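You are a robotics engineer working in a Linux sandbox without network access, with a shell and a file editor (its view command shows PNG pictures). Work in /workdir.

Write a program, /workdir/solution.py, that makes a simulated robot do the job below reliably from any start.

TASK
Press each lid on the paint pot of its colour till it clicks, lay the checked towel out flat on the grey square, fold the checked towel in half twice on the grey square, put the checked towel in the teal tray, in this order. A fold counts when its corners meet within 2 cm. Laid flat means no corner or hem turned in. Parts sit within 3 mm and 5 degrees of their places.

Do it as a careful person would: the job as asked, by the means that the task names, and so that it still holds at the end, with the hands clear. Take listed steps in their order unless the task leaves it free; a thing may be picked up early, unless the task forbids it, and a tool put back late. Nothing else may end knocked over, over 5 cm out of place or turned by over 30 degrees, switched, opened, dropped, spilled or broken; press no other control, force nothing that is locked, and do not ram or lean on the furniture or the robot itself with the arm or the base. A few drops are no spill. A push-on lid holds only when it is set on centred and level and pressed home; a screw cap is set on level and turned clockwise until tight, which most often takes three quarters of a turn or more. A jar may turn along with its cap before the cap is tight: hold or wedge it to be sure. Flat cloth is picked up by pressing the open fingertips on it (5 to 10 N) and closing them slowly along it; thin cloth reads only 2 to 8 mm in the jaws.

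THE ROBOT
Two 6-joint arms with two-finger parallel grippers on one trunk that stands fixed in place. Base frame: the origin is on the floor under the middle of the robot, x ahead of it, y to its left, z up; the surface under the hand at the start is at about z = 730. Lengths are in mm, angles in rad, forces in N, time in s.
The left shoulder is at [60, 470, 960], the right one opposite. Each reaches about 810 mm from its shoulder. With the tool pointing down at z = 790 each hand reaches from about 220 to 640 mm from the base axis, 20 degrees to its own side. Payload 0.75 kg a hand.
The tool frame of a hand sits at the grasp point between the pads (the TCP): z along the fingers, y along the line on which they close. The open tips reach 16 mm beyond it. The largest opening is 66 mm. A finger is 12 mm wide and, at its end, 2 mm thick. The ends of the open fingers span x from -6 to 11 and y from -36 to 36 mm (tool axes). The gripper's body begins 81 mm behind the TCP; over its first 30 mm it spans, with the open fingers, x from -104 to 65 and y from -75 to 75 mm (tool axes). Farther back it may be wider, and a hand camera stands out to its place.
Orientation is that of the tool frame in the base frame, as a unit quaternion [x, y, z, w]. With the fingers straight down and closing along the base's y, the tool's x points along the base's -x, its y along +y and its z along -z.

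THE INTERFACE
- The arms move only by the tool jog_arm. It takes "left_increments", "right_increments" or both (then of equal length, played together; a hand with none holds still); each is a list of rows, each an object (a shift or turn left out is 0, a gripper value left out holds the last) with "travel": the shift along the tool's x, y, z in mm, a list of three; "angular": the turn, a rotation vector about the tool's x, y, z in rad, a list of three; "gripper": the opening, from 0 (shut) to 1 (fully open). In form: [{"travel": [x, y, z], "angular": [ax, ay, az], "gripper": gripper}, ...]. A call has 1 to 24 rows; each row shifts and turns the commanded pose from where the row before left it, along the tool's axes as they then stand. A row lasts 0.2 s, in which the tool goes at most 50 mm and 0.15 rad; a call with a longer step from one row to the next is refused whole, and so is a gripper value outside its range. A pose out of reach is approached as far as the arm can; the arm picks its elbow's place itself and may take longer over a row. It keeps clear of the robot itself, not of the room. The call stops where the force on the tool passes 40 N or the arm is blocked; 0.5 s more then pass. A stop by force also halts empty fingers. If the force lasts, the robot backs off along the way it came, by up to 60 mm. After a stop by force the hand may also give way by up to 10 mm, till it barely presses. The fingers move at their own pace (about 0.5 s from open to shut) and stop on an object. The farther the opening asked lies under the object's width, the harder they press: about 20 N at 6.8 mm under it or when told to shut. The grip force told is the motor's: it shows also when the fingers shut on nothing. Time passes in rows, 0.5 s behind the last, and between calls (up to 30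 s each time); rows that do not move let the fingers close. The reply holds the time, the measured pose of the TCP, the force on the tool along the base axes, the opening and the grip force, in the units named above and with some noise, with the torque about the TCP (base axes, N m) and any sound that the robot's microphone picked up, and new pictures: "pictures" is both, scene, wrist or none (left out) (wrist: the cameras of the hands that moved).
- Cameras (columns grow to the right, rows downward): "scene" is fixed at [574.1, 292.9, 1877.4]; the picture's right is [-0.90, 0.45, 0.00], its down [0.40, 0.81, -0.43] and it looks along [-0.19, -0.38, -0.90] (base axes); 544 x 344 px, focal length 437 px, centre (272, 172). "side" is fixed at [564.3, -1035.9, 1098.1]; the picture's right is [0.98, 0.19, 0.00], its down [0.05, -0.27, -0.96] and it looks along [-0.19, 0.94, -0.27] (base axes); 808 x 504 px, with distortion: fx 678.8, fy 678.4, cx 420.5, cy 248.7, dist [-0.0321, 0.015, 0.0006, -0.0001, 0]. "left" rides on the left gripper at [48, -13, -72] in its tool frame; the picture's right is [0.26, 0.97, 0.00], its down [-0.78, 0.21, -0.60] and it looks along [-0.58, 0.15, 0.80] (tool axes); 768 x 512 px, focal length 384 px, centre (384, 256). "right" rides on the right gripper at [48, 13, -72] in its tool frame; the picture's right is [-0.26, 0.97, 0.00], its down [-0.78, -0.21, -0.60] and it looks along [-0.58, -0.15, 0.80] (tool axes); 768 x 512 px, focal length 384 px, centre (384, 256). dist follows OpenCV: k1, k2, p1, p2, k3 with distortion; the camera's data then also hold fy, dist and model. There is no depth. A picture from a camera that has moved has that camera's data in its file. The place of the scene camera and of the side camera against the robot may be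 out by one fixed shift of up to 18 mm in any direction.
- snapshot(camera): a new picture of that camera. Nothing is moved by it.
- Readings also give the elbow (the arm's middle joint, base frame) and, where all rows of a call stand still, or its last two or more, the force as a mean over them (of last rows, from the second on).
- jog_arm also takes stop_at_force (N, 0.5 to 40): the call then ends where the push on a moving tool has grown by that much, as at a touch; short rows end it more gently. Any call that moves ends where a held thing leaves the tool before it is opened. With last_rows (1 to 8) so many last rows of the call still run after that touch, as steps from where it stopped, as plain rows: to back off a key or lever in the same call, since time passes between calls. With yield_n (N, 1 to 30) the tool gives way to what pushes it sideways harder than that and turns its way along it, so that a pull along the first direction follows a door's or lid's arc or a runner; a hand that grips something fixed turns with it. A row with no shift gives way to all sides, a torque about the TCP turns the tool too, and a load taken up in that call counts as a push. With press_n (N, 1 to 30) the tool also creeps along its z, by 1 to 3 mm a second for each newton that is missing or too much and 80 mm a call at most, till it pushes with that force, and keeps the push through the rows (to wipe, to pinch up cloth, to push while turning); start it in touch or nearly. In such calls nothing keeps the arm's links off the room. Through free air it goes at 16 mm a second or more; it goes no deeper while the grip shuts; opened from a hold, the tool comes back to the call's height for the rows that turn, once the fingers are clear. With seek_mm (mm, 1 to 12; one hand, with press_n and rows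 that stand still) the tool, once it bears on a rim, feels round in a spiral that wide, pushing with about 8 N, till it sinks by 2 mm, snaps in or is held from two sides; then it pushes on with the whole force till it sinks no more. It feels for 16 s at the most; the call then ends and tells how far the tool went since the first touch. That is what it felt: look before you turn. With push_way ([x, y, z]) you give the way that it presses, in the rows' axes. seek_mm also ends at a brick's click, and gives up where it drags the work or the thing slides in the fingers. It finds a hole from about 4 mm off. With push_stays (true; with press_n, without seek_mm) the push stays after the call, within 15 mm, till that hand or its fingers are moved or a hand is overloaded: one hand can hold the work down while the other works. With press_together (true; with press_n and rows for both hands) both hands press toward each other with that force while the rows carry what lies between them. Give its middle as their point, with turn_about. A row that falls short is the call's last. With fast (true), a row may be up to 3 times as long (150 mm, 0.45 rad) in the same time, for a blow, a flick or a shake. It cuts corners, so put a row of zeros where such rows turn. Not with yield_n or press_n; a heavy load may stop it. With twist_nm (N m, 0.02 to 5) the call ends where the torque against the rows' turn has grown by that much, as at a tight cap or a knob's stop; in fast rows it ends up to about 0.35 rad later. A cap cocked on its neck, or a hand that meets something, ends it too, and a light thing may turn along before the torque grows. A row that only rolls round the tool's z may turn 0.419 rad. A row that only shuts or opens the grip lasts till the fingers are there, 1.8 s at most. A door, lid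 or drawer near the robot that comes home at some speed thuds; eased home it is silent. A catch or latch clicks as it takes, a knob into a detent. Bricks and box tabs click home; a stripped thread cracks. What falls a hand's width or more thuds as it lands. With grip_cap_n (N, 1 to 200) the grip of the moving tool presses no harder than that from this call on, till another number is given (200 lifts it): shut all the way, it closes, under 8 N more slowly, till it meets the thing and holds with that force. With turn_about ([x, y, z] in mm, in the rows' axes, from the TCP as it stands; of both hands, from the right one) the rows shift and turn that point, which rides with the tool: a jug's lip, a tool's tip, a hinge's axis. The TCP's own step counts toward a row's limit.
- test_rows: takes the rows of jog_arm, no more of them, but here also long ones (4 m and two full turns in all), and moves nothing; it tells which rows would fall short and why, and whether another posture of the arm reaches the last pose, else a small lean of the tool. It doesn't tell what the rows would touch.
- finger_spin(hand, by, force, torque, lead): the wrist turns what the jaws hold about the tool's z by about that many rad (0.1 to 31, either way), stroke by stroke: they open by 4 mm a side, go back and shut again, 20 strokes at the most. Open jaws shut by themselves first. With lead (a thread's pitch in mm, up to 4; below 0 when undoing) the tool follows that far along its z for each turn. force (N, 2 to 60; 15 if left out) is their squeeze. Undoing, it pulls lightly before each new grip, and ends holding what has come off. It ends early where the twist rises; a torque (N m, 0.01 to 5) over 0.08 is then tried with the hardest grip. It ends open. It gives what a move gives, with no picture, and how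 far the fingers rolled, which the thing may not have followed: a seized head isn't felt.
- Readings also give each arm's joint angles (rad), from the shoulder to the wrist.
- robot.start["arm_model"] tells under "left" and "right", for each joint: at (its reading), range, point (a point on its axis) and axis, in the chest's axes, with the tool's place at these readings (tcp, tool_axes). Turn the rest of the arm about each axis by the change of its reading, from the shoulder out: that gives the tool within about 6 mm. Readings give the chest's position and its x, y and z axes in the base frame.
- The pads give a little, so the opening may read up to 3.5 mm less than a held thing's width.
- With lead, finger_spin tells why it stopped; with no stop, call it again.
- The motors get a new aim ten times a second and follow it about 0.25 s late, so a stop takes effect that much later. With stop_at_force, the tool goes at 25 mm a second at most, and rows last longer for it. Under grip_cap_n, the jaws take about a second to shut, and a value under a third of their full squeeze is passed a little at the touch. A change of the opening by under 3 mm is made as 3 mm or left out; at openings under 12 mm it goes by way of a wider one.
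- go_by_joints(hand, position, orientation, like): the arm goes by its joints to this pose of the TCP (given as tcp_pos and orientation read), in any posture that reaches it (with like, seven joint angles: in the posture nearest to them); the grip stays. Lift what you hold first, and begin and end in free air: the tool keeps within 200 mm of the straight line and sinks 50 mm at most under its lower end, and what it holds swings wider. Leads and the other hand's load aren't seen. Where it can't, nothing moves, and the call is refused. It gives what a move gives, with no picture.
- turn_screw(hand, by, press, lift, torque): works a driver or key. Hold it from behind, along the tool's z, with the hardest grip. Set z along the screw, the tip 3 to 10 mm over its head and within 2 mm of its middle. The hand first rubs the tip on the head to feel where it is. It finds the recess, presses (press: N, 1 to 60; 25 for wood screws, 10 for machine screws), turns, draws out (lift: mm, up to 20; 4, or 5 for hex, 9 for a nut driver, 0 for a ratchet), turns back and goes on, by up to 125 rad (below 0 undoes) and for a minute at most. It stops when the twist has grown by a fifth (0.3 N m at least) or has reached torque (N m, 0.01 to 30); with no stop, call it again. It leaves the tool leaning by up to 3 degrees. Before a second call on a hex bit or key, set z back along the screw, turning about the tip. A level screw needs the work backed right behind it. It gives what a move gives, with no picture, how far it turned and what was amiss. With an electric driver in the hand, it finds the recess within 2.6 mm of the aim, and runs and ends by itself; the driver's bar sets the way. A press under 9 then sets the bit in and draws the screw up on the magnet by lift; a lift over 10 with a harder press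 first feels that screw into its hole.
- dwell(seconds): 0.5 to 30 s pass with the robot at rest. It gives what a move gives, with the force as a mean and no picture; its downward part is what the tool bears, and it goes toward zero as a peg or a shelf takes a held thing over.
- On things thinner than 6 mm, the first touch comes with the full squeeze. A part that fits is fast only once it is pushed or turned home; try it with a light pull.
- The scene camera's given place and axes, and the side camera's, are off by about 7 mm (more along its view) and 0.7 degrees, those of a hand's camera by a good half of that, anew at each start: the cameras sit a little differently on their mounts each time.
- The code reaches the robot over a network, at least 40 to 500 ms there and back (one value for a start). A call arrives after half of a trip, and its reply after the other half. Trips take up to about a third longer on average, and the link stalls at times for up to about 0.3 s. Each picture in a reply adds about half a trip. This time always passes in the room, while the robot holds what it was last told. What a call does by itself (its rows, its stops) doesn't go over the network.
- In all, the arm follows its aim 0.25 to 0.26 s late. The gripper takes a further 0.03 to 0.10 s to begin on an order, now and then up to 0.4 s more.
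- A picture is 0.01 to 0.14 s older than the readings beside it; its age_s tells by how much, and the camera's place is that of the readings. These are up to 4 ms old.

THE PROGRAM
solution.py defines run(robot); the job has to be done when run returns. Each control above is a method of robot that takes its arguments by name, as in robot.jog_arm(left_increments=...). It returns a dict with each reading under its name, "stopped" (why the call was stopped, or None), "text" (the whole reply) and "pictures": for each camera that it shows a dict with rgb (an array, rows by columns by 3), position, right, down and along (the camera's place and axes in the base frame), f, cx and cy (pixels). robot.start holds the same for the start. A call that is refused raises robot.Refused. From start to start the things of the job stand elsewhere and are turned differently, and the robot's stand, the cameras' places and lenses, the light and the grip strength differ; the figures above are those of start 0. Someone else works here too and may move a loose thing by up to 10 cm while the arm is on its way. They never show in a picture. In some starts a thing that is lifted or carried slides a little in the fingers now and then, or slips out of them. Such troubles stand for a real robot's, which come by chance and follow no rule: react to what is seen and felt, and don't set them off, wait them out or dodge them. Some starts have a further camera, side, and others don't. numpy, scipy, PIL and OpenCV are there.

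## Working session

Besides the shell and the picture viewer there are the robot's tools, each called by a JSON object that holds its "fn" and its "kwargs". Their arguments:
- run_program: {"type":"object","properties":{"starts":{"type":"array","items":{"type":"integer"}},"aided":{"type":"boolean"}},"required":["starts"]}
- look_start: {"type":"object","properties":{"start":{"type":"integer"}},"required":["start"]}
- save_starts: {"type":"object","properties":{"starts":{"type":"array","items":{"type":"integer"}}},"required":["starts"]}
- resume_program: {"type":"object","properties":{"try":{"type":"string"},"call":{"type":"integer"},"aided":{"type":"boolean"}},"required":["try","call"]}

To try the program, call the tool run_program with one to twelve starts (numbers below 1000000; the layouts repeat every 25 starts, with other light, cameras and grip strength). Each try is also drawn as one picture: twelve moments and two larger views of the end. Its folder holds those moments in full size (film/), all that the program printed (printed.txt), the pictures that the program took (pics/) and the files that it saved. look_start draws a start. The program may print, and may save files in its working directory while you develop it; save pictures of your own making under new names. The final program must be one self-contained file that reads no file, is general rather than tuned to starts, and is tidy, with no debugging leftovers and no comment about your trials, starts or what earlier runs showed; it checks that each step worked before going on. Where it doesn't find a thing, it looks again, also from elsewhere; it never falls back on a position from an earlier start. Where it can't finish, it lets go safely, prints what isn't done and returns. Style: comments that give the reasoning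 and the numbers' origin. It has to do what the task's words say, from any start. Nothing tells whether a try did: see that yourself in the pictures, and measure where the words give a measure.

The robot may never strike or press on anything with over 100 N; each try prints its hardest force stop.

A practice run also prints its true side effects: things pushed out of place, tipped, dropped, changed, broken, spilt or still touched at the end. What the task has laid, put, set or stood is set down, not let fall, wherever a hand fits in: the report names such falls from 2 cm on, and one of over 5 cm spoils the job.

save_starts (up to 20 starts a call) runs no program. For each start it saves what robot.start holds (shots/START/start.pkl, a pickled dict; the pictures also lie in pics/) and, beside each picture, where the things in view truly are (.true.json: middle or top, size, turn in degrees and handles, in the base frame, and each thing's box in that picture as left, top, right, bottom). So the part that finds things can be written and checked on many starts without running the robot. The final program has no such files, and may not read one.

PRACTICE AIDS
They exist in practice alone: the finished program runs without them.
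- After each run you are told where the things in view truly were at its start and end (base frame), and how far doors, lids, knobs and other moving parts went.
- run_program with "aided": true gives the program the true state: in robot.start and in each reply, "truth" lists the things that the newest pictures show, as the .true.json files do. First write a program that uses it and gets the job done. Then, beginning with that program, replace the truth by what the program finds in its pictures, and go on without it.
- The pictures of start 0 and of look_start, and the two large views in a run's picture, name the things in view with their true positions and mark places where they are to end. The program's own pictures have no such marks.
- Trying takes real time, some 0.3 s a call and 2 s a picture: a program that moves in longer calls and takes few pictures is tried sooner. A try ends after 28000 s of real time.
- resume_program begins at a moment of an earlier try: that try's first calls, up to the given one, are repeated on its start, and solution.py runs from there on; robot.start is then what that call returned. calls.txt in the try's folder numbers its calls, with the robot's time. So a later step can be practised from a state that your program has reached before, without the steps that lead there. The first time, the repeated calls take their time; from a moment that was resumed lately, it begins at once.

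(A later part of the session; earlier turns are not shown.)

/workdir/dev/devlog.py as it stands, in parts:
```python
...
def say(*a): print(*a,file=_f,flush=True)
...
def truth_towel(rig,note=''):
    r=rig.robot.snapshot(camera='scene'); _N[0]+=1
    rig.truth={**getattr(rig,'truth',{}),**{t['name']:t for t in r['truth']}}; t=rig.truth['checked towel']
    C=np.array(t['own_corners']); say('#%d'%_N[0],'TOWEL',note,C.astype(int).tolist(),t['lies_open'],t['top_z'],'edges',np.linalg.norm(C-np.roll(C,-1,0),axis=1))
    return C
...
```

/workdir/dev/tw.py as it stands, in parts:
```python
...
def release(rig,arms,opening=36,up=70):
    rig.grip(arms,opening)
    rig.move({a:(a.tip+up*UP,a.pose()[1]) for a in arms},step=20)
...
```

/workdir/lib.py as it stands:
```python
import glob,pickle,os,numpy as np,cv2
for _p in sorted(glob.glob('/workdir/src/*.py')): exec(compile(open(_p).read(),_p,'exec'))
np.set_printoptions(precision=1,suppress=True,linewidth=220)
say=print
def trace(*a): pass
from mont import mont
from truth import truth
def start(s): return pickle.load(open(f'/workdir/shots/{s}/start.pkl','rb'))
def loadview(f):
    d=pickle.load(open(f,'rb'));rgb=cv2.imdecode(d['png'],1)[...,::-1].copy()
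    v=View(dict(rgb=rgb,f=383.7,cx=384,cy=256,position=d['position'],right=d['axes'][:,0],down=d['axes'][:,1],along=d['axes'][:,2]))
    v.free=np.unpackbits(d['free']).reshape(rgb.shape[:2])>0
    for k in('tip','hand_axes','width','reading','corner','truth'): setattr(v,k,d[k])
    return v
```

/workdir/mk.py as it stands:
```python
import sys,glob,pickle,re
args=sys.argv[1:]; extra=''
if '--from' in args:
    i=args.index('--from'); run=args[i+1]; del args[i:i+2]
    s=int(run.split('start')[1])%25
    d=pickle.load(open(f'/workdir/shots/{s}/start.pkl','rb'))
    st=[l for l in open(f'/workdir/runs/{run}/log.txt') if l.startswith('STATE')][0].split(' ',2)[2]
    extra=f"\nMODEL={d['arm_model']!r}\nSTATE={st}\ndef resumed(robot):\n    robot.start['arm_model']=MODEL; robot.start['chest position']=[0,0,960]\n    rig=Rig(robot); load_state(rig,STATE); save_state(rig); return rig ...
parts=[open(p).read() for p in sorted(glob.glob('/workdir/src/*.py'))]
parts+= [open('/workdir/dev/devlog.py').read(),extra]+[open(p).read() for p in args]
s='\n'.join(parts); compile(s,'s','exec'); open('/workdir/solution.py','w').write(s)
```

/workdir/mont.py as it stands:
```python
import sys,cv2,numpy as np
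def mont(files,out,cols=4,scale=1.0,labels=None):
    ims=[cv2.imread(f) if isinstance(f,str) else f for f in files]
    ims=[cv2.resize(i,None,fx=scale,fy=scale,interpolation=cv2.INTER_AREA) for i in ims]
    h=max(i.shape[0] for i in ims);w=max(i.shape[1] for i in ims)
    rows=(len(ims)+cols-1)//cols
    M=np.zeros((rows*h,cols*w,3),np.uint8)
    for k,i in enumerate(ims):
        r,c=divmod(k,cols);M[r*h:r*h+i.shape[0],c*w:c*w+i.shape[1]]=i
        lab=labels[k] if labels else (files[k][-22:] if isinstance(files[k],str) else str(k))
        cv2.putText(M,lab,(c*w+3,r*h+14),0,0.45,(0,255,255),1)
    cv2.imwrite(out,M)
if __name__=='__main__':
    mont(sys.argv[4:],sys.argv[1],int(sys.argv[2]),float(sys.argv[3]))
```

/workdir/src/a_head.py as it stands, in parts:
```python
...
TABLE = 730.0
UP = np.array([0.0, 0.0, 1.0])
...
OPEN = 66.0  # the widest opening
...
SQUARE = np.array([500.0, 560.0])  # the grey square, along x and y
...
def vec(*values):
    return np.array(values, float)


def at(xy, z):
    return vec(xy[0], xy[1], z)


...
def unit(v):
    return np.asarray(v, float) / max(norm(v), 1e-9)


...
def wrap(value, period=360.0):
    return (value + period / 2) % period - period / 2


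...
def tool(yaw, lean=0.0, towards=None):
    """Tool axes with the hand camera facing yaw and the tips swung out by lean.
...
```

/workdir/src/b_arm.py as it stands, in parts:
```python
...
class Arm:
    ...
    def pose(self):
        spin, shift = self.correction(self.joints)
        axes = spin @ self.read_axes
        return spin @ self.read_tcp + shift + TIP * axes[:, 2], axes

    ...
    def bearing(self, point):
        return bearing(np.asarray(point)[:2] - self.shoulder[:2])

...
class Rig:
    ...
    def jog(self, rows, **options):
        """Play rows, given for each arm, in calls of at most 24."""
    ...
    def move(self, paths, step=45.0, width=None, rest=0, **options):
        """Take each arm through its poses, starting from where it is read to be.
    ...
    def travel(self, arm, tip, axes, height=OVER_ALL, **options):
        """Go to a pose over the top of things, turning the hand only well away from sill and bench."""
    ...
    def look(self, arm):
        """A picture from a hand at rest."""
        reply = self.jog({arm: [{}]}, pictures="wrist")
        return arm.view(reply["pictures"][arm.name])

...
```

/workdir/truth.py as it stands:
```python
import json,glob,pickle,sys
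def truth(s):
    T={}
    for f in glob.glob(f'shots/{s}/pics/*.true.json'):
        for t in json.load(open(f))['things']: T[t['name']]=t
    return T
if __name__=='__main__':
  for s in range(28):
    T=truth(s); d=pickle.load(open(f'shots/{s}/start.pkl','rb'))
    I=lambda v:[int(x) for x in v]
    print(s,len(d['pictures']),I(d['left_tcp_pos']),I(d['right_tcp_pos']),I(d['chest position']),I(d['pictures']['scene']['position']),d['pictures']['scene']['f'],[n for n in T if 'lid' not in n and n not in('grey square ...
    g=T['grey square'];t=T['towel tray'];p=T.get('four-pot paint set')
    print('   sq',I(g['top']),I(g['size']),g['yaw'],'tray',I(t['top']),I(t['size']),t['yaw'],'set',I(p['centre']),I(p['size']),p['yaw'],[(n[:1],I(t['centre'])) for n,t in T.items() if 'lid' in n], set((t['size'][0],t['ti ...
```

{"fn": "run_program", "kwargs": {"starts": [3,9], "aided": true}}

```text
start 3: the program crashed; ended at 205 s after 115 calls; force stops 0; side effects: brush towel is still touched; picture: runs/015_start3/film.png
truly, at the start (base frame, mm): four-pot paint set middle [448.0, -371.0, 750.0], turned -88.0 degrees; blue paint lid middle [410.0, -449.0, 735.0], turned -44.0 degrees; yellow paint lid middle [282.0, -402.0, 735.0], turned 35.0 degrees; purple paint lid middle [263.0, -271.0, 735.0], turned -177.0 degrees; orange paint lid middle [469.0, -273.0, 735.0], turned -80.0 degrees; checked towel middle [346.0, -118.0, 747.0], its own corners [[270.0, 24.0, 749.0], [266.0, -66.0, 731.0], [480.0, -183.0, 731.0], [465.0, -134.0, 733.0]], 24% lying open; grey square top [480.0, 295.0, 730.0], turned -90.0 degrees; towel tray top [622.0, -160.0, 734.0], turned -90.0 degrees; teal tray middle [622.0, -160.0, 742.0], turned -90.0 degrees
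truly, at the end (base frame, mm): four-pot paint set middle [448.0, -371.0, 750.0], turned -88.0 degrees; blue paint lid middle [410.0, -449.0, 735.0], turned -44.0 degrees; yellow paint lid middle [282.0, -402.0, 735.0], turned 35.0 degrees; purple paint lid middle [263.0, -271.0, 735.0], turned -177.0 degrees; orange paint lid middle [469.0, -273.0, 735.0], turned -80.0 degrees; checked towel middle [343.0, 371.0, 746.0], its own corners [[326.0, 366.0, 777.0], [310.0, 480.0, 774.0], [316.0, 482.0, 764.0], [402.0, 293.0, 731.0]], 26% lying open; grey square top [480.0, 295.0, 730.0], turned -90.0 degrees; towel tray top [622.0, -160.0, 734.0], turned -90.0 degrees; yellow t-shirt middle [447.0, 699.0, 782.0], its own corners (two of the hem, then the upper outer ends) [[544.0, 730.0, 779.0], [541.0, 666.0, 785.0], [475.0, 644.0, 780.0], [468.0, 755.0, 780.0]], the middle of its top edge [546.0, 700.0, 777.0], 27% lying open; folded yellow t-shirt middle [465.0, 693.0, 760.0], turned -89.0 degrees; folded yellow t-shirt middle [460.0, 697.0, 740.0], turned -91.0 degrees; teal tray middle [622.0, -160.0, 742.0], turned -90.0 degrees
Traceback (most recent call last):
  File "solution.py", line 1026, in run
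    variants(rig,R,C[j][:2]+28*way,bearing(way))
    ~~~~~~~~^^^^^^^^^^^^^^^^^^^^^^^^^^^^^^^^^^^^
  File "solution.py", line 1002, in variants
    raise Unfinished('pinch')
<run_path>.Unfinished: pinch

start 9: the program ran to its end; ended at 196 s after 99 calls; force stops 1, the hardest at 40 N; side effects: none; picture: runs/015_start9/film.png
truly, at the start (base frame, mm): four-pot paint set middle [422.0, -487.0, 750.0], turned -93.0 degrees; blue paint lid middle [269.0, -422.0, 735.0], turned 26.0 degrees; yellow paint lid middle [251.0, -360.0, 735.0], turned 175.0 degrees; purple paint lid middle [320.0, -336.0, 735.0], turned 146.0 degrees; orange paint lid middle [365.0, -410.0, 735.0], turned -167.0 degrees; checked towel middle [384.0, -223.0, 750.0], its own corners [[333.0, -113.0, 731.0], [300.0, -173.0, 731.0], [474.0, -338.0, 737.0], [407.0, -223.0, 787.0]], 23% lying open; grey square top [480.0, 195.0, 730.0], turned -90.0 degrees; towel tray top [600.0, -249.0, 734.0], turned -82.0 degrees; teal tray middle [600.0, -249.0, 742.0], turned -82.0 degrees
truly, at the end (base frame, mm): four-pot paint set middle [422.0, -487.0, 750.0], turned -93.0 degrees; blue paint lid middle [269.0, -422.0, 735.0], turned 26.0 degrees; yellow paint lid middle [251.0, -360.0, 735.0], turned 175.0 degrees; purple paint lid middle [320.0, -336.0, 735.0], turned 146.0 degrees; orange paint lid middle [365.0, -410.0, 735.0], turned -167.0 degrees; checked towel middle [332.0, 71.0, 740.0], its own corners [[234.0, -65.0, 731.0], [264.0, -93.0, 744.0], [380.0, 216.0, 732.0], [252.0, 269.0, 731.0]], 46% lying open; grey square top [480.0, 195.0, 730.0], turned -90.0 degrees; towel tray top [600.0, -249.0, 734.0], turned -82.0 degrees; teal tray middle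 [600.0, -249.0, 742.0], turned -82.0 degrees
truly, parts that move: second window handle turns from 0 (shut) to 90 (open) degrees: 0 at the start, 0 to 0 on the way, 0 at the end
```

```bash
cd /workdir; sed -n '/^STATE/,$p' runs/015_start9/log.txt | cut -c1-190; grep -E 'PINCH|TOWEL' runs/015_start3/log.txt | cut -c1-190
```

```text
STATE 20 {'corner': [233.76, -83.05], 'left': [-0.01163, -0.00124, -0.00087, 0.0407, -0.02551, 0.01181, -0.00431, -0.0019, 2e-05, -1.65209, -1.26481, -2.78968, 0.16423, 4.17081, 0.44836], 'r
#21 run/travel r t=51/53 [ 354.2 -164.8 1030.4] roll 0.6 lean 1 F [ 0 -1 -3] w 66.1 0.1 
#22 run/look r t=52/56 [ 354.2 -164.4 1033. ] roll 0.8 lean 1 F [-1 -1 -2] w 66.1 0.2 
#23 TOWEL  [[333, -113, 731], [300, -173, 731], [474, -338, 737], [407, -223, 787]] 0.23 790.0 edges [ 68.5 239.9 142.2 143.9]
{'name': 'checked towel', 'centre': [384.0, -223.0, 750.0], 'corners': [[474.0, -338.0, 737.0], [452.0, -154.0, 740.0], [301.0, -124.0, 733.0], [293.0, -197.0, 741.0]], 'top_z': 790.0, 'own_
#24 variants/pinch/travel r t=56/59 [ 380.3 -215.8  834. ] roll 0.1 lean 0 F [1 0 2] w 49.9 0.0 
#25 variants/pinch/look r t=57/61 [ 380.4 -215.6  833.1] roll 0.1 lean 0 F [0 0 2] w 49.9 0.1 
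#26 run/variants/pinch r t=58/62 [ 380.9 -217.9  809.3] roll 0.1 lean 0 F [1 1 2] w 49.9 0.1 
#27 run/variants/pinch r t=62/71 [ 381.7 -215.4  736.8] roll 0.2 lean 1 F [-1 -1  8] w 49.9 0.0 STOP  the force on the tool changed by as much as
#28 run/variants/pinch r t=64/76 [ 381.9 -215.3  737.1] roll 0.2 lean 1 F [-2  0  5] w 49.9 0.1 
#29 run/variants/pinch r t=67/87 [ 384.5 -211.8  736.9] roll 0.4 lean 2 F [-2  0  7] w 29.6 2.9 STOP  the held thing left the tool; the commanded
PINCH right (50, 8, 5, {}) yaw 38.1918679154587 -> 29.6 2.9
#30 run/variants/pinch r t=68/92 [ 383.9 -212.7  758. ] roll -0.1 lean 0 F [-2 -1 -2] w 2.9 30.1 
#31 run/variants/pinch r t=69/95 [ 383.9 -212.3  759.7] roll -0.1 lean 0 F [ 5  3 -2] w 2.9 30.2 
#32 variants/pinch/look r t=70/98 [ 383.7 -212.4  759.8] roll -0.1 lean 0 F [ 4  3 -3] w 2.9 30.4 
#33 run l t=73/107 [292.1 416.  998.5] roll -0.2 lean 0 F [ 4 -1  2] w 66.1 0.2 
#34 run r t=76/120 [ 383.6 -213.7 1178. ] roll 0.1 lean 8 F [-5 -4 -5] w 2.9 29.7 
#35 run r t=80/129 [ 333.9  119.4 1140.8] roll -0.5 lean 51 F [-3 -6 -4] w 2.9 30.1 
#36 TOWEL hang [[266, 115, 1007], [323, 41, 937], [362, 125, 932], [372, 185, 972]] 0.13 1164.0 edges [116.7  92.7  72.8 131.8]
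#37 run r t=85/150 [ 336.8 -274.1  764. ] roll 0.9 lean 1 F [1 0 2] w 2.9 30.2 
#38 run l t=87/157 [ 314.9  178.  1025.5] roll -0.2 lean 1 F [-2  4 -3] w 66.1 0.1 
#39 run/look l t=88/160 [ 315.3  176.8 1025.7] roll -0.1 lean 1 F [-2  5 -2] w 66.1 0.1 
#40 TOWEL A [[208, -209, 742], [298, -180, 740], [350, -116, 731], [366, -88, 731]] 0.25 792.0 edges [ 94.6  83.   32.2 199.3]
#41 variants/pinch/travel l t=92/175 [ 360.1 -110.8  762.7] roll -0.4 lean 27 F [-4  7  2] w 49.9 0.1 
#42 variants/pinch/look l t=93/178 [ 359.7 -111.3  762.2] roll -0.4 lean 27 F [-5  8  1] w 49.9 0.0 
#43 run/variants/pinch l t=95/181 [ 361.3 -114.7  748.4] roll -0.1 lean 28 F [-4  6  2] w 49.9 0.1 
#44 run/variants/pinch l t=96/185 [ 363.3 -117.3  735.6] roll 0.1 lean 28 F [-4  6  2] w 49.9 0.0 
#45 run/variants/pinch l t=98/189 [ 364.9 -121.   735.1] roll 0.6 lean 29 F [-2  5  5] w 49.9 0.0 
#46 run/variants/pinch l t=103/207 [ 368.2 -125.6  735.5] roll 1.2 lean 30 F [-4  6 10] w 2.6 29.5 
PINCH left (50, 8, 5, {}) yaw -84.00636262976249 -> 2.6 29.5
#47 run/variants/pinch l t=104/212 [ 364.5 -120.2  746.8] roll -0.5 lean 27 F [-4  5  0] w 2.6 29.7 
#48 run/variants/pinch l t=105/215 [ 364.6 -120.3  761.2] roll -0.1 lean 28 F [ 4 -8 -3] w 2.6 30.7 
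#49 variants/pinch/look l t=106/219 [ 364.6 -120.1  761.4] roll -0.1 lean 28 F [ 4 -6 -2] w 2.6 29.8 
#50 run/release/grip r t=107/222 [ 334.3 -276.9  760.6] roll 0.9 lean 1 F [0 2 2] w 35.7 0.0 
#51 run/release r t=109/227 [ 335.8 -276.4  832.4] roll 1.1 lean 1 F [ 0  0 -2] w 35.7 0.1 
#52 run/travel r t=110/232 [ 333.3 -332.3  949.5] roll 0.2 lean 0 F [ 0  0 -2] w 35.7 0.0 
#53 run l t=112/236 [ 367.1 -120.   897.5] roll -0.1 lean 28 F [ 0  0 -3] w 2.6 30.1 
#54 run l t=115/246 [ 329.3  -21.1 1224.6] roll 0.1 lean 47 F [ 0  0 -3] w 2.6 30.2 
#55 TOWEL hang [[260, 12, 901], [299, -36, 852], [324, -19, 1219], [306, -9, 1206]] 0.12 1236.0 edges [ 78.9 368.2  24.4 309.2]
#56 run l t=121/265 [332.8 332.  801.2] roll -0.9 lean 1 F [ 1 -1  2] w 2.6 29.6 
#57 run l t=122/268 [333.4 381.1 760.3] roll -0.9 lean 1 F [ 1 -2  2] w 2.6 30.0 
#58 run r t=125/275 [ 322.9 -124.7  952. ] roll 0.3 lean 1 F [-4 -4 -1] w 35.7 0.0 
#59 run/look r t=126/278 [ 323.4 -123.7  952.3] roll 0.2 lean 1 F [-3 -3 -1] w 35.7 0.0 
#60 TOWEL B [[243, 93, 731], [322, 48, 731], [321, 382, 756], [300, 387, 748]] 0.41 768.0 edges [ 90.9 334.9  23.  300. ]
#61 variants/pinch/travel r t=128/286 [319.7  71.8 768.2] roll 0.5 lean 13 F [-3 -6  0] w 49.9 0.0 
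#62 variants/pinch/look r t=129/289 [320.2  72.3 766.6] roll 0.5 lean 13 F [-4 -6  1] w 49.9 0.0 
#63 run/variants/pinch r t=131/293 [323.1  78.1 751.5] roll -0.2 lean 14 F [-4 -7  0] w 49.9 0.0 
#64 run/variants/pinch r t=132/298 [324.3  79.7 737.6] roll -0.4 lean 15 F [-1 -1  2] w 49.6 0.0 
#65 run/variants/pinch r t=134/302 [325.4  80.9 736. ] roll -0.6 lean 15 F [-4 -5  8] w 49.6 0.1 
#66 run/variants/pinch r t=142/336 [329.1  82.2 735.9] roll -0.8 lean 15 F [-1 -2  9] w 6.7 3.7 
PINCH right (50, 8, 5, {}) yaw 88.24264433989545 -> 6.7 3.7
#67 run/variants/pinch r t=144/344 [326.6  76.9 752.7] roll 0.2 lean 13 F [-2 -2 -2] w 4.1 29.5 
#68 run/variants/pinch r t=145/348 [324.   78.8 760. ] roll 0.6 lean 14 F [ 4  8 -2] w 4.1 29.9 
#69 variants/pinch/look r t=146/352 [323.8  78.7 759.9] roll 0.6 lean 14 F [ 4  8 -2] w 4.1 30.0 
#70 run r t=149/368 [ 318.1  -45.5 1003.1] roll 1.9 lean 3 F [ 3 22 -2] w 4.1 30.3 
#70 run l t=149/368 [ 329.5  329.5 1002.2] roll -2.5 lean 3 F [  0 -20  -2] w 4.1 29.9 
#71 TOWEL diag [[269, -19, 965], [301, -69, 1015], [304, 237, 796], [299, 337, 994]] 0.18 1018.0 edges [ 77.6 376.3 221.9 358.4]
#72 run r t=152/378 [472.6 -55.2 979.6] roll 0.6 lean 14 F [-6 17 -3] w 4.1 30.2 
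#72 run l t=152/378 [476.4 320.2 978.2] roll -1.4 lean 1 F [ -5 -21  -1] w 4.1 30.4 
#73 run r t=155/385 [371.6 -41.5 886.7] roll 0.7 lean 11 F [-3  7 -2] w 3.8 30.1 STOP  the force on the tool passed its limit at 4
#73 run l t=155/385 [384.6 333.  882.6] roll -1.9 lean 3 F [-4 -8 -2] w 2.0 28.2 STOP  the force on the tool passed its limit at 4
#74 TOWEL ears [[334, -24, 831], [352, -64, 897], [363, 260, 736], [355, 328, 869]] 0.19 900.0 edges [ 79.2 362.  149.6 354.7]
#75 run/release/grip l t=156/391 [386.8 341.1 883.2] roll -1.1 lean 2 F [-3  1 -1] w 36.0 0.1 
#76 run/release l t=158/397 [387.4 341.7 948. ] roll -1.1 lean 1 F [ 0  1 -3] w 36.0 0.1 
#77 run l t=159/403 [ 315.2  218.4 1049.4] roll 0.3 lean 0 F [-3  3 -2] w 36.0 0.0 
#78 run/look l t=160/408 [ 314.6  217.  1050. ] roll 0.4 lean 1 F [-3  3 -3] w 36.0 0.0 
#79 TOWEL ears [[368, -83, 821], [359, -70, 898], [359, 229, 734], [353, 215, 737]] 0.25 901.0 edges [ 78.6 341.   15.5 310. ]
#80 variants/pinch/travel l t=164/425 [355.2 201.1 775.7] roll -0.2 lean 0 F [ 0 -1  2] w 49.9 0.1 
#81 variants/pinch/look l t=165/430 [355.3 201.1 774.3] roll -0.0 lean 0 F [1 0 2] w 49.9 0.0 
#82 run/variants/pinch l t=166/437 [352.5 201.6 749.5] roll 0.0 lean 0 F [ 0 -1  2] w 49.9 0.1 
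#83 run/variants/pinch l t=168/443 [353.4 200.9 734.2] roll 0.0 lean 0 F [-3  3  5] w 49.9 0.0 
#84 run/variants/pinch l t=169/452 [354.2 200.  733.9] roll 0.4 lean 1 F [-3  3  6] w 49.6 0.0 
#85 run/variants/pinch l t=173/471 [357.9 197.9 734. ] roll 1.1 lean 1 F [-3  3  9] w 2.0 29.9 
PINCH left (50, 8, 5, {}) yaw -102.25996221698607 -> 2.0 29.9
#86 run/variants/pinch l t=174/477 [353.1 201.9 752.4] roll -1.0 lean 1 F [-1  0 -2] w 2.0 30.0 
#87 run/variants/pinch l t=175/480 [355.1 201.6 760.9] roll -0.1 lean 0 F [ 3 -3 -2] w 2.0 30.0 
#88 variants/pinch/look l t=176/485 [354.8 201.9 761. ] roll -0.1 lean 0 F [ 3 -3 -2] w 2.0 29.8 
#89 run r t=180/502 [ 334.6  -63.1 1076.8] roll 0.1 lean 4 F [-3 -4 -2] w 3.8 30.3 
#89 run l t=180/502 [ 329.8  266.1 1080.4] roll -0.3 lean 0 F [ 0  0 -3] w 1.7 30.3 
#90 TOWEL hem [[292, -84, 1012], [317, -81, 1090], [258, 201, 860], [313, 273, 1086]] 0.25 1097.0 edges [ 82.  368.7 243.5 365.2]
#91 run r t=184/515 [ 554.3  -60.2 1016.1] roll 0.4 lean 32 F [-1  1  1] w 3.8 29.8 
#91 run l t=184/515 [ 555.8  268.9 1014.5] roll 0.0 lean 6 F [-7  3 -3] w 1.7 30.2 
#92 run r t=188/526 [345.9 -64.1 794.6] roll -0.5 lean 1 F [1 2 1] w 3.8 30.2 
#92 run l t=188/526 [348.1 265.7 795.7] roll 0.1 lean 1 F [ 1 -1  2] w 1.7 30.4 
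#93 run r t=190/532 [287.3 -61.4 740.6] roll -0.1 lean 1 F [2 2 5] w 3.8 29.6 
#93 run l t=190/532 [285.8 265.4 738.4] roll 0.2 lean 0 F [ 1 -1  3] w 1.7 30.0 
#94 TOWEL laid [[237, -58, 731], [270, -83, 756], [380, 216, 731], [269, 271, 744]] 0.42 767.0 edges [ 48.4 319.6 124.6 330.8]
#95 run/release/grip l t=191/537 [284.4 266.1 737.3] roll 0.3 lean 0 F [ 1 -2  1] w 35.7 0.1 
#95 run/release/grip r t=191/537 [284.7 -63.1 737.7] roll -0.1 lean 0 F [2 1 1] w 36.0 0.1 
#96 run/release l t=193/539 [283.2 266.2 806.1] roll 0.3 lean 0 F [ 0  0 -4] w 35.7 0.2 
#96 run/release r t=193/539 [283.2 -63.8 806.7] roll -0.1 lean 0 F [ 0 -1 -3] w 36.0 0.0 
#97 run l t=195/541 [ 295.6  148.2 1076.7] roll 0.5 lean 1 F [-3  3 -3] w 35.7 0.0 
#97 run r t=195/541 [ 293.8 -231.8  952.5] roll 0.2 lean 1 F [3 4 0] w 36.0 0.1 
#98 run/look l t=196/542 [ 295.9  147.8 1078.5] roll 0.7 lean 1 F [-3  4 -3] w 35.7 0.1 
#99 TOWEL flat [[234, -65, 731], [264, -93, 744], [380, 216, 732], [252, 269, 731]] 0.46 766.0 edges [ 43.  330.3 138.5 334.5]
#23 TOWEL  [[270, 24, 749], [266, -66, 731], [480, -183, 731], [465, -134, 733]] 0.24 779.0 edges [ 91.9 243.9  51.3 251.5]
PINCH right (50, 8, 5, {}) yaw 50.85448127616891 -> 8.4 20.8
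#36 TOWEL hang [[324, 168, 906], [293, 164, 876], [334, 254, 934], [274, 232, 1018]] 0.15 1160.0 edges [ 43.3 114.7 105.5 138.3]
#40 TOWEL A [[286, -20, 732], [264, 7, 737], [275, -3, 736], [345, -46, 735]] 0.25 797.0 edges [35.2 14.9 82.2 64.5]
PINCH left (50, 8, 5, {}) yaw -72.86360798118142 -> 0.0 24.9
PINCH left (66, 8, 5, {}) yaw -72.86360798118142 -> 0.0 25.1
PINCH left (66, 10, 5, {}) yaw -72.86360798118142 -> 1.9 32.3
#73 TOWEL hang [[308, 44, 1154], [314, 97, 1236], [322, 88, 1231], [368, 16, 1052]] 0.13 1252.0 edges [ 97.8  13.  198.3 121.6]
#78 TOWEL B [[326, 366, 778], [312, 480, 777], [318, 482, 766], [402, 292, 731]] 0.26 794.0 edges [114.9  12.7 210.7 116. ]
PINCH right (50, 8, 5, {}) yaw 83.59962320047873 -> 50.5 0.1
PINCH right (66, 8, 5, {}) yaw 83.59962320047873 -> 65.9 0.1
PINCH right (66, 10, 5, {}) yaw 83.59962320047873 -> 65.9 0.0
PINCH right (40, 10, 5, {}) yaw 83.59962320047873 -> 40.0 0.2
```

View /workdir/runs/015_start9/film.png

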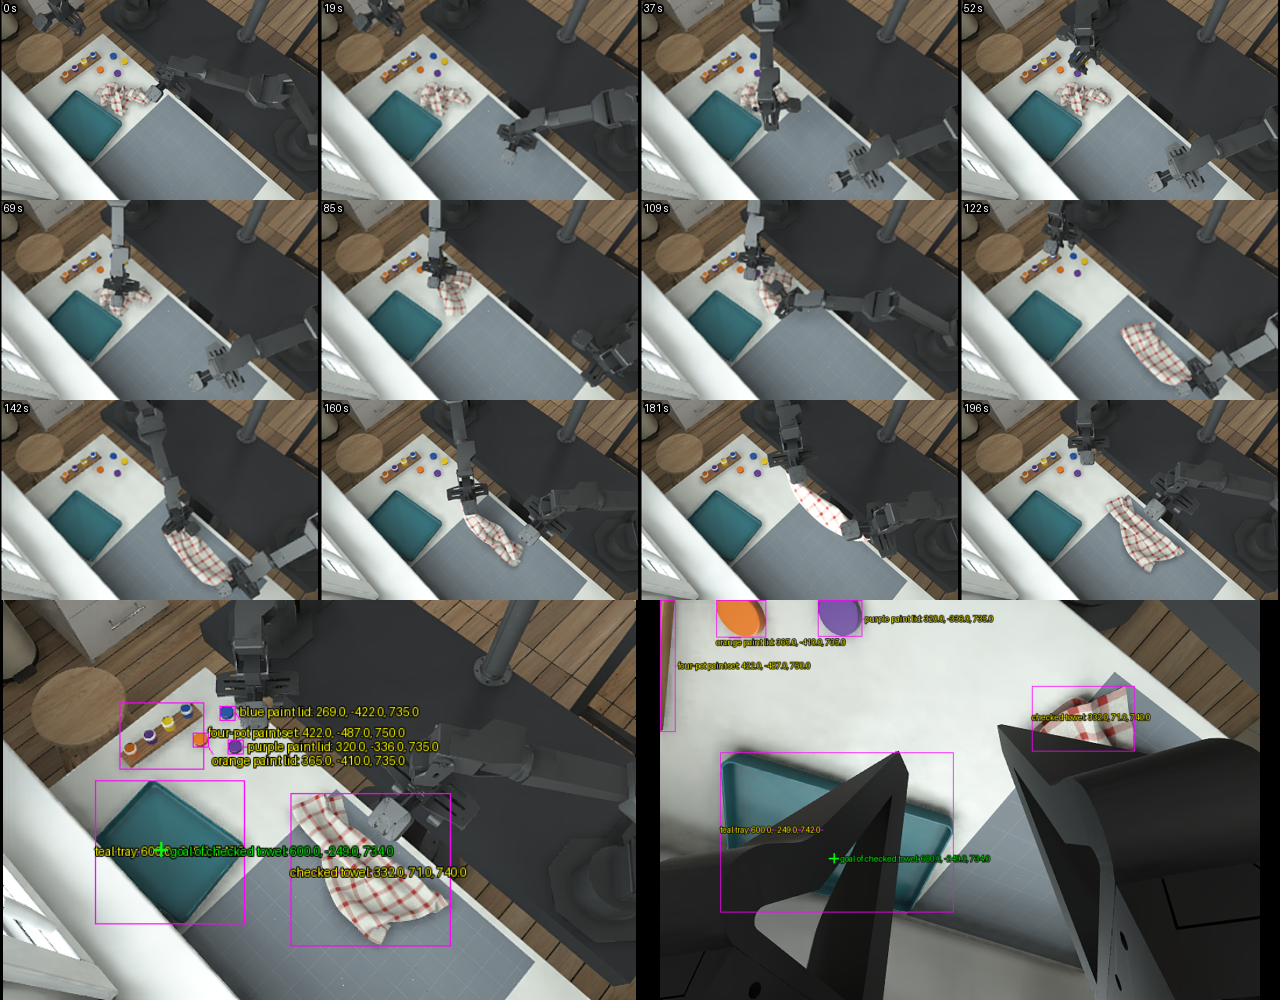

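```bash
cd /workdir; sed -n '/TOWEL A/,$p' runs/015_start3/log.txt | cut -c1-170 | grep -v look | head -60; tail -5 runs/015_start3/calls.txt | cut -c1-300
```

```text
#40 TOWEL A [[286, -20, 732], [264, 7, 737], [275, -3, 736], [345, -46, 735]] 0.25 797.0 edges [35.2 14.9 82.2 64.5]
#41 variants/pinch/travel l t=92/152 [272.4 -15.5 771.1] roll 0.1 lean 1 F [-2  8  6] w 50.0 0.0 
#43 run/variants/pinch l t=94/157 [275.7 -25.  760.3] roll 0.3 lean 1 F [-4 13 15] w 50.0 0.2 
#44 run/variants/pinch l t=96/162 [276.2 -32.5 751.3] roll -0.0 lean 4 F [-2  4 22] w 50.0 0.1 
#45 run/variants/pinch l t=97/167 [271.3 -26.1 754. ] roll -0.3 lean 2 F [-2  2 15] w 50.0 0.0 
#46 run/variants/pinch l t=100/175 [269.4 -22.  757.1] roll -0.2 lean 0 F [-3  4 10] w 0.0 24.9 
PINCH left (50, 8, 5, {}) yaw -72.86360798118142 -> 0.0 24.9
#47 run/variants/pinch l t=101/178 [270.1 -19.9 758.8] roll 0.1 lean 1 F [-2  1  6] w 0.0 25.2 
#48 run/variants/pinch l t=102/181 [269.3 -19.8 758.7] roll -0.0 lean 0 F [ 1 -4  0] w 0.0 24.2 
#50 variants/pinch/travel l t=105/190 [271.  -15.2 771. ] roll 0.1 lean 1 F [-1  2  0] w 65.6 0.1 
#52 run/variants/pinch l t=107/197 [275.4 -24.2 757.5] roll 0.2 lean 1 F [-3 10  7] w 65.6 0.1 
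#53 run/variants/pinch l t=109/204 [277.  -29.3 754.4] roll 0.2 lean 3 F [-1  2  2] w 65.6 0.1 STOP  the force on the tool changed by as much as
#54 run/variants/pinch l t=110/208 [278.6 -32.4 753.2] roll 0.3 lean 4 F [-2  4  5] w 65.6 0.0 
#55 run/variants/pinch l t=113/214 [280.4 -36.1 750.5] roll 0.4 lean 5 F [-2  4  9] w 0.0 25.1 
PINCH left (66, 8, 5, {}) yaw -72.86360798118142 -> 0.0 25.1
#56 run/variants/pinch l t=114/218 [280.7 -35.3 754.8] roll -0.2 lean 0 F [-4 14 14] w 0.0 24.7 
#57 run/variants/pinch l t=115/221 [279.  -33.1 756.4] roll 0.2 lean 1 F [1 0 4] w 0.0 25.2 
#59 variants/pinch/travel l t=117/229 [270.5 -14.5 764. ] roll -0.5 lean 1 F [ 1 -1  1] w 65.9 0.1 
#61 run/variants/pinch l t=120/235 [272.3 -20.1 748.2] roll 0.1 lean 0 F [-2  6  2] w 65.9 0.0 
#62 run/variants/pinch l t=121/241 [274.8 -22.2 741.5] roll 0.1 lean 1 F [0 1 0] w 65.9 0.1 STOP  the force on the tool changed by as much as
#63 run/variants/pinch l t=123/246 [276.5 -24.5 737.5] roll 0.3 lean 1 F [-1  8  4] w 65.9 0.1 
#64 run/variants/pinch l t=126/256 [278.6 -26.7 732.3] roll 0.2 lean 2 F [-3 12 12] w 1.9 32.3 
PINCH left (66, 10, 5, {}) yaw -72.86360798118142 -> 1.9 32.3
#65 run/variants/pinch l t=127/261 [277.7 -23.  746.6] roll 0.1 lean 1 F [-1  5 -3] w 1.9 32.0 
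#66 run/variants/pinch l t=128/264 [275.6 -23.2 753.9] roll -0.2 lean 1 F [ 3 -5 -3] w 1.9 32.2 
#68 run/release/grip r t=130/271 [ 319.1 -195.   750.8] roll 0.4 lean 2 F [-1  0  0] w 36.5 0.1 
#69 run/release r t=132/275 [ 320.4 -193.5  820.7] roll 0.2 lean 2 F [ 0  0 -2] w 36.5 0.1 
#70 run/travel r t=133/278 [ 323.3 -231.   950.5] roll 0.1 lean 0 F [ 0  0 -3] w 36.5 0.1 
#71 run l t=135/284 [274.4 -25.6 887.9] roll 0.4 lean 1 F [ 0  1 -3] w 1.9 31.8 
#72 run l t=138/297 [ 321.5   84.  1227.9] roll -0.7 lean 29 F [-4  3 -5] w 1.9 31.5 
#73 TOWEL hang [[308, 44, 1154], [314, 97, 1236], [322, 88, 1231], [368, 16, 1052]] 0.13 1252.0 edges [ 97.8  13.  198.3 121.6]
#74 run l t=144/315 [321.3 421.1 815.5] roll -0.8 lean 1 F [1 0 2] w 1.9 31.5 
#75 run l t=146/320 [318.5 484.2 758.2] roll -1.1 lean 1 F [1 0 2] w 1.9 31.7 
#76 run r t=148/326 [309.6 -20.8 952.9] roll -0.1 lean 1 F [-3 -4 -1] w 36.5 0.0 
#78 TOWEL B [[326, 366, 778], [312, 480, 777], [318, 482, 766], [402, 292, 731]] 0.26 794.0 edges [114.9  12.7 210.7 116. ]
#79 variants/pinch/travel r t=153/349 [342.5 106.8 892.3] roll 0.0 lean 15 F [-2 -3  0] w 50.5 0.2  right hand out of reach, approached as far as the arm can: row 4 (row 
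#81 run/variants/pinch r t=155/355 [342.9 110.7 880.7] roll 0.1 lean 15 F [1 3 2] w 50.5 0.0  right hand out of reach, approached as far as the arm can: row 1 (row 1: the
#82 run/variants/pinch r t=157/360 [342.8 116.5 882. ] roll 0.1 lean 17 F [-1 -1  1] w 50.5 0.0  right hand out of reach, approached as far as the arm can: row 2 (row 2: 
#83 run/variants/pinch r t=158/366 [345.3 129.5 862. ] roll 0.0 lean 19 F [-1 -1  1] w 50.5 0.0  right hand out of reach, approached as far as the arm can: row 4 (row 4: 
#84 run/variants/pinch r t=160/370 [345.6 130.8 856.6] roll 0.1 lean 19 F [-1  0  1] w 50.5 0.1  right hand out of reach, approached as far as the arm can: row 3 (row 3: 
#85 run/variants/pinch r t=161/373 [346.  131.7 852.2] roll 0.2 lean 19 F [ 0 -1  1] w 50.5 0.1  right hand out of reach, approached as far as the arm can: row 2 (row 2: 
PINCH right (50, 8, 5, {}) yaw 83.59962320047873 -> 50.5 0.1
#86 run/variants/pinch r t=163/380 [347.8 132.1 761. ] roll -0.3 lean 42 F [0 1 2] w 0.0 23.3 
#87 run/variants/pinch r t=164/383 [347.5 132.  760. ] roll -0.1 lean 42 F [ 0 -1  1] w 0.0 23.6 
#89 variants/pinch/travel r t=170/403 [366.3 197.8 795.9] roll 0.1 lean 42 F [-4 -7  1] w 65.9 0.1  right hand out of reach, approached as far as the arm can: row 5 (row 
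#91 run/variants/pinch r t=172/410 [366.3 198.8 795.4] roll -0.1 lean 42 F [-4 -8  1] w 65.9 0.1  right hand out of reach, approached as far as the arm can: row 1 (row 1:
#92 run/variants/pinch r t=173/413 [366.3 199.  795.5] roll -0.1 lean 42 F [-4 -7  1] w 65.9 0.0  right hand out of reach, approached as far as the arm can: row 1 (row 1:
#93 run/variants/pinch r t=174/418 [365.4 199.1 786.1] roll -0.4 lean 42 F [2 3 1] w 65.9 0.1  right hand out of reach, approached as far as the arm can: row 4 (row 4: jo
#94 run/variants/pinch r t=175/422 [364.8 196.9 777.2] roll -0.3 lean 42 F [-1 -1  2] w 65.9 0.1  right hand out of reach, approached as far as the arm can: row 3 (row 3:
PINCH right (66, 8, 5, {}) yaw 83.59962320047873 -> 65.9 0.1
#95 run/variants/pinch r t=177/426 [362.9 197.4 776.8] roll -0.2 lean 42 F [-2 -2  2] w 0.0 25.0  right hand out of reach, approached as far as the arm can: row 1 (row 1:
#96 run/variants/pinch r t=178/429 [362.2 196.8 770.6] roll -0.2 lean 42 F [1 2 2] w 0.0 25.2  right hand out of reach, approached as far as the arm can: row 2 (row 2: jo
#98 variants/pinch/travel r t=183/448 [364.1 202.2 800.9] roll -0.0 lean 43 F [-4 -8  2] w 65.9 0.1  right hand out of reach, approached as far as the arm can: row 3 (row
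#100 run/variants/pinch r t=185/454 [364.3 202.9 799.9] roll -0.3 lean 42 F [-5 -8  2] w 65.9 0.0  right hand out of reach, approached as far as the arm can: row 1 (row 1
#101 run/variants/pinch r t=186/456 [364.3 203.1 800. ] roll -0.4 lean 42 F [-5 -7  1] w 65.9 0.1  right hand out of reach, approached as far as the arm can: row 1 (row 1
#102 run/variants/pinch r t=187/459 [362.3 202.1 787.3] roll -0.2 lean 42 F [1 2 1] w 65.9 0.1  right hand out of reach, approached as far as the arm can: row 4 (row 4: j
#103 run/variants/pinch r t=188/461 [362.1 201.4 781.7] roll -0.3 lean 43 F [1 3 2] w 65.9 0.0  right hand out of reach, approached as far as the arm can: row 2 (row 2: j
PINCH right (66, 10, 5, {}) yaw 83.59962320047873 -> 65.9 0.0
#104 run/variants/pinch r t=190/465 [360.9 200.2 776.9] roll -0.1 lean 42 F [2 3 0] w 0.0 24.1  right hand out of reach, approached as far as the arm can: row 1 (row 1: j
#105 run/variants/pinch r t=191/467 [359.7 198.8 768.8] roll -0.0 lean 42 F [2 4 0] w 0.0 23.9  right hand out of reach, approached as far as the arm can: row 2 (row 2: j
111 200.8 s jog_arm
112 201.9 s jog_arm
113 203.3 s jog_arm
114 204.2 s jog_arm
115 205.1 s jog_arm
```

```bash
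cd /workdir; cat > tmp/t41.py <<'E'
from lib import *
import sys
ims=[];lab=[]
for r,n in (('3',42),('3',49),('3',52),('3',59),('3',62),('3',69),('9',42),('9',49),('9',62),('9',69),('9',81),('9',88)):
    f=glob.glob(f'runs/015_start{r}/v{n:03d}_*.pkl')
    if f: ims.append(loadview(f[0]).rgb[...,::-1].copy()); lab.append(f'{r} {n}')
mont(ims,'tmp/m.png',4,0.55,lab)
E
ls runs/015_start3/*.pkl | tr '\n' ' ' | sed 's/runs.015_start3.//g'; python3 -c "exec(open('tmp/t41.py').read())"
```

```text
v002_left.pkl v004_left.pkl v006_left.pkl v008_left.pkl v010_left.pkl v012_right.pkl v014_right.pkl v016_right.pkl v018_right.pkl v020_right.pkl v022_right.pkl v025_right.pkl v032_right.pkl v039_left.pkl v042_left.pkl v049_left.pkl v051_left.pkl v058_left.pkl v060_left.pkl v067_left.pkl v077_right.pkl v080_right.pkl v088_right.pkl v090_right.pkl v097_right.pkl v099_right.pkl v106_right.pkl v108_right.pkl v115_right.pkl 
```

View /workdir/tmp/m.png

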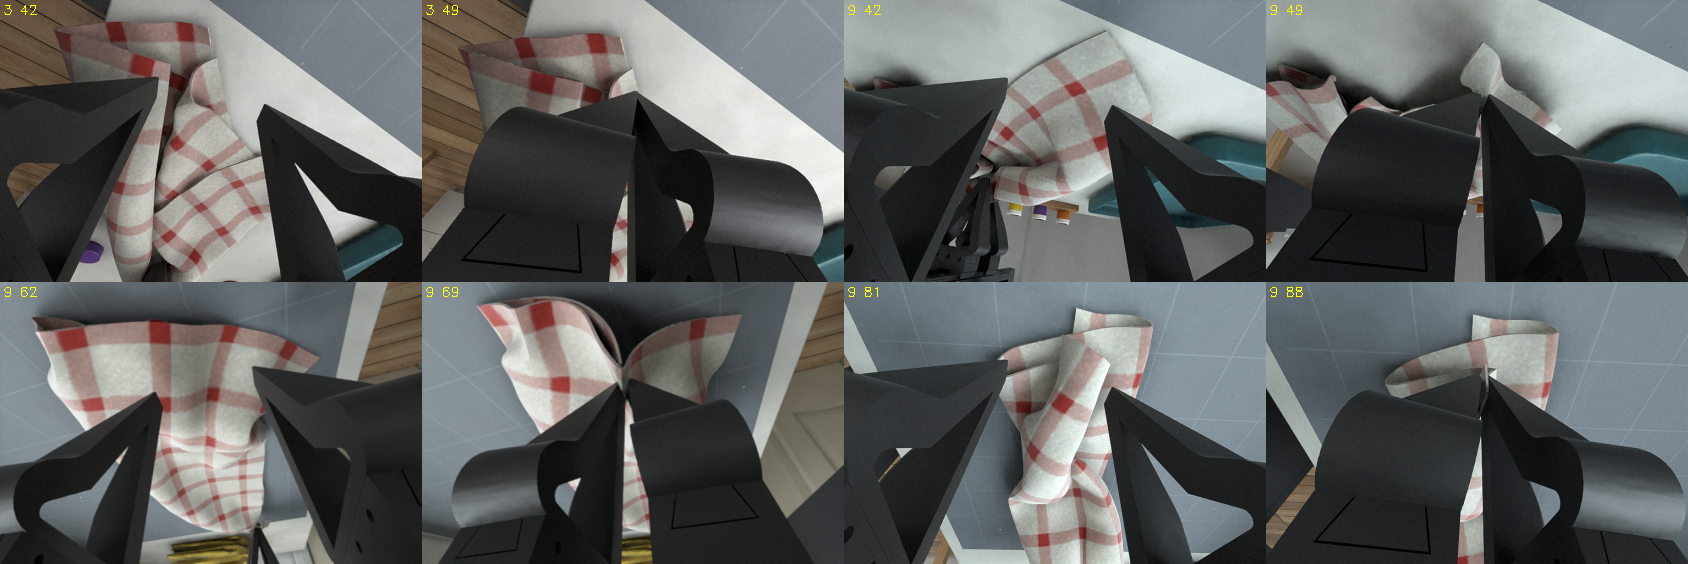

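```bash
cd /workdir; python3 - <<'E'
p='dev/devlog.py'; s=open(p).read()
s=s.replace("C=np.array(t['own_corners']); say","C=np.array(t['own_corners'])+at(rig.corner+SQUARE/2-rig.truth['grey square']['top'][:2],0); say")
open(p,'w').write(s)
E
cat > dev/e13.py <<'E'
def pinch2(rig,arm,xy,yaw,opening,force,n,**k):
    axes=tool(wrap(yaw))
    rig.travel(arm,at(xy,TABLE+25),axes,height=770,width=opening)
    rig.move({arm:(at(xy,TABLE+12),axes)},step=10)
    rig.move({arm:(at(xy,TABLE+2),axes)},step=8,pictures='none')
    way=(arm.read_axes.T@-UP).tolist()
    rig.jog({arm:[{}]*5},press_n=force,push_way=way)
    rows=[{'gripper':float(w)/OPEN} for w in np.linspace(opening,0,n+1)[1:]]+[{},{}]
    rig.jog({arm:rows},press_n=force,push_way=way,**k)
    w=arm.width
    rig.move({arm:(at(arm.tip,TABLE+45),axes)},step=15,width=0)
    say('PINCH',arm.name,(opening,force,n,k),'->',w,arm.width,arm.squeeze)
    rig.look(arm)
def run(robot):
    rig=resumed(robot); L,R=rig.left,rig.right
    C=truth_towel(rig); home=C[2].copy()
    way=unit(vec(-1,-0.25))
    for d,dy,o,f,n in ((22,0,40,6,1),(14,0,36,6,3),(8,0,30,6,3),(20,90,30,6,3),(10,90,36,6,3),(14,0,36,3,1),(30,0,40,6,3)):
        say('TEST',d,dy,o,f,n)
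        q=C[2][:2]+d*way
        pinch2(rig,L,q,bearing(way)+dy+ (180 if dy==0 else 0),o,f,n); truth_towel(rig,'up')
        axes=L.pose()[1]
        rig.move({L:(at(home[:2]+(d-4)*way,TABLE+4),axes)},step=12)
        release(rig,[L],o,60); rig.look(L)
        C=truth_towel(rig,'down')
E
python3 mk.py dev/tw.py dev/e13.py --from 015_start9
```

```text
(no output)
```

{"fn": "resume_program", "kwargs": {"try": "015_start9", "call": 98, "aided": true}}

```text
start 9: the program ran to its end; ended at 323 s after 92 calls; force stops 1, the hardest at 40 N; side effects: none; picture: runs/016_start9/film.png
truly, at the start (base frame, mm): four-pot paint set middle [422.0, -487.0, 750.0], turned -93.0 degrees; blue paint lid middle [269.0, -422.0, 735.0], turned 26.0 degrees; yellow paint lid middle [251.0, -360.0, 735.0], turned 175.0 degrees; purple paint lid middle [320.0, -336.0, 735.0], turned 146.0 degrees; orange paint lid middle [365.0, -410.0, 735.0], turned -167.0 degrees; checked towel middle [384.0, -223.0, 750.0], its own corners [[333.0, -113.0, 731.0], [300.0, -173.0, 731.0], [474.0, -338.0, 737.0], [407.0, -223.0, 787.0]], 23% lying open; grey square top [480.0, 195.0, 730.0], turned -90.0 degrees; towel tray top [600.0, -249.0, 734.0], turned -82.0 degrees; teal tray middle [600.0, -249.0, 742.0], turned -82.0 degrees
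truly, at the end (base frame, mm): four-pot paint set middle [422.0, -487.0, 750.0], turned -93.0 degrees; blue paint lid middle [269.0, -422.0, 735.0], turned 26.0 degrees; yellow paint lid middle [251.0, -360.0, 735.0], turned 175.0 degrees; purple paint lid middle [320.0, -336.0, 735.0], turned 146.0 degrees; orange paint lid middle [365.0, -410.0, 735.0], turned -167.0 degrees; checked towel middle [335.0, 96.0, 739.0], its own corners [[231.0, -46.0, 731.0], [284.0, -78.0, 734.0], [397.0, 276.0, 735.0], [294.0, 294.0, 733.0]], 45% lying open; grey square top [480.0, 195.0, 730.0], turned -90.0 degrees; towel tray top [600.0, -249.0, 734.0], turned -82.0 degrees; teal tray middle [600.0, -249.0, 742.0], turned -82.0 degrees; folded yellow t-shirt middle [465.0, 593.0, 760.0], turned -89.0 degrees; yellow t-shirt middle [447.0, 599.0, 782.0], its own corners (two of the hem, then the upper outer ends) [[544.0, 630.0, 779.0], [541.0, 566.0, 785.0], [475.0, 544.0, 780.0], [468.0, 655.0, 780.0]], the middle of its top edge [546.0, 600.0, 777.0], 27% lying open; folded yellow t-shirt middle [460.0, 597.0, 740.0], turned -91.0 degrees
truly, parts that move: second window handle turns from 0 (shut) to 90 (open) degrees: 0 at the start, 0 to 0 on the way, 0 at the end
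```

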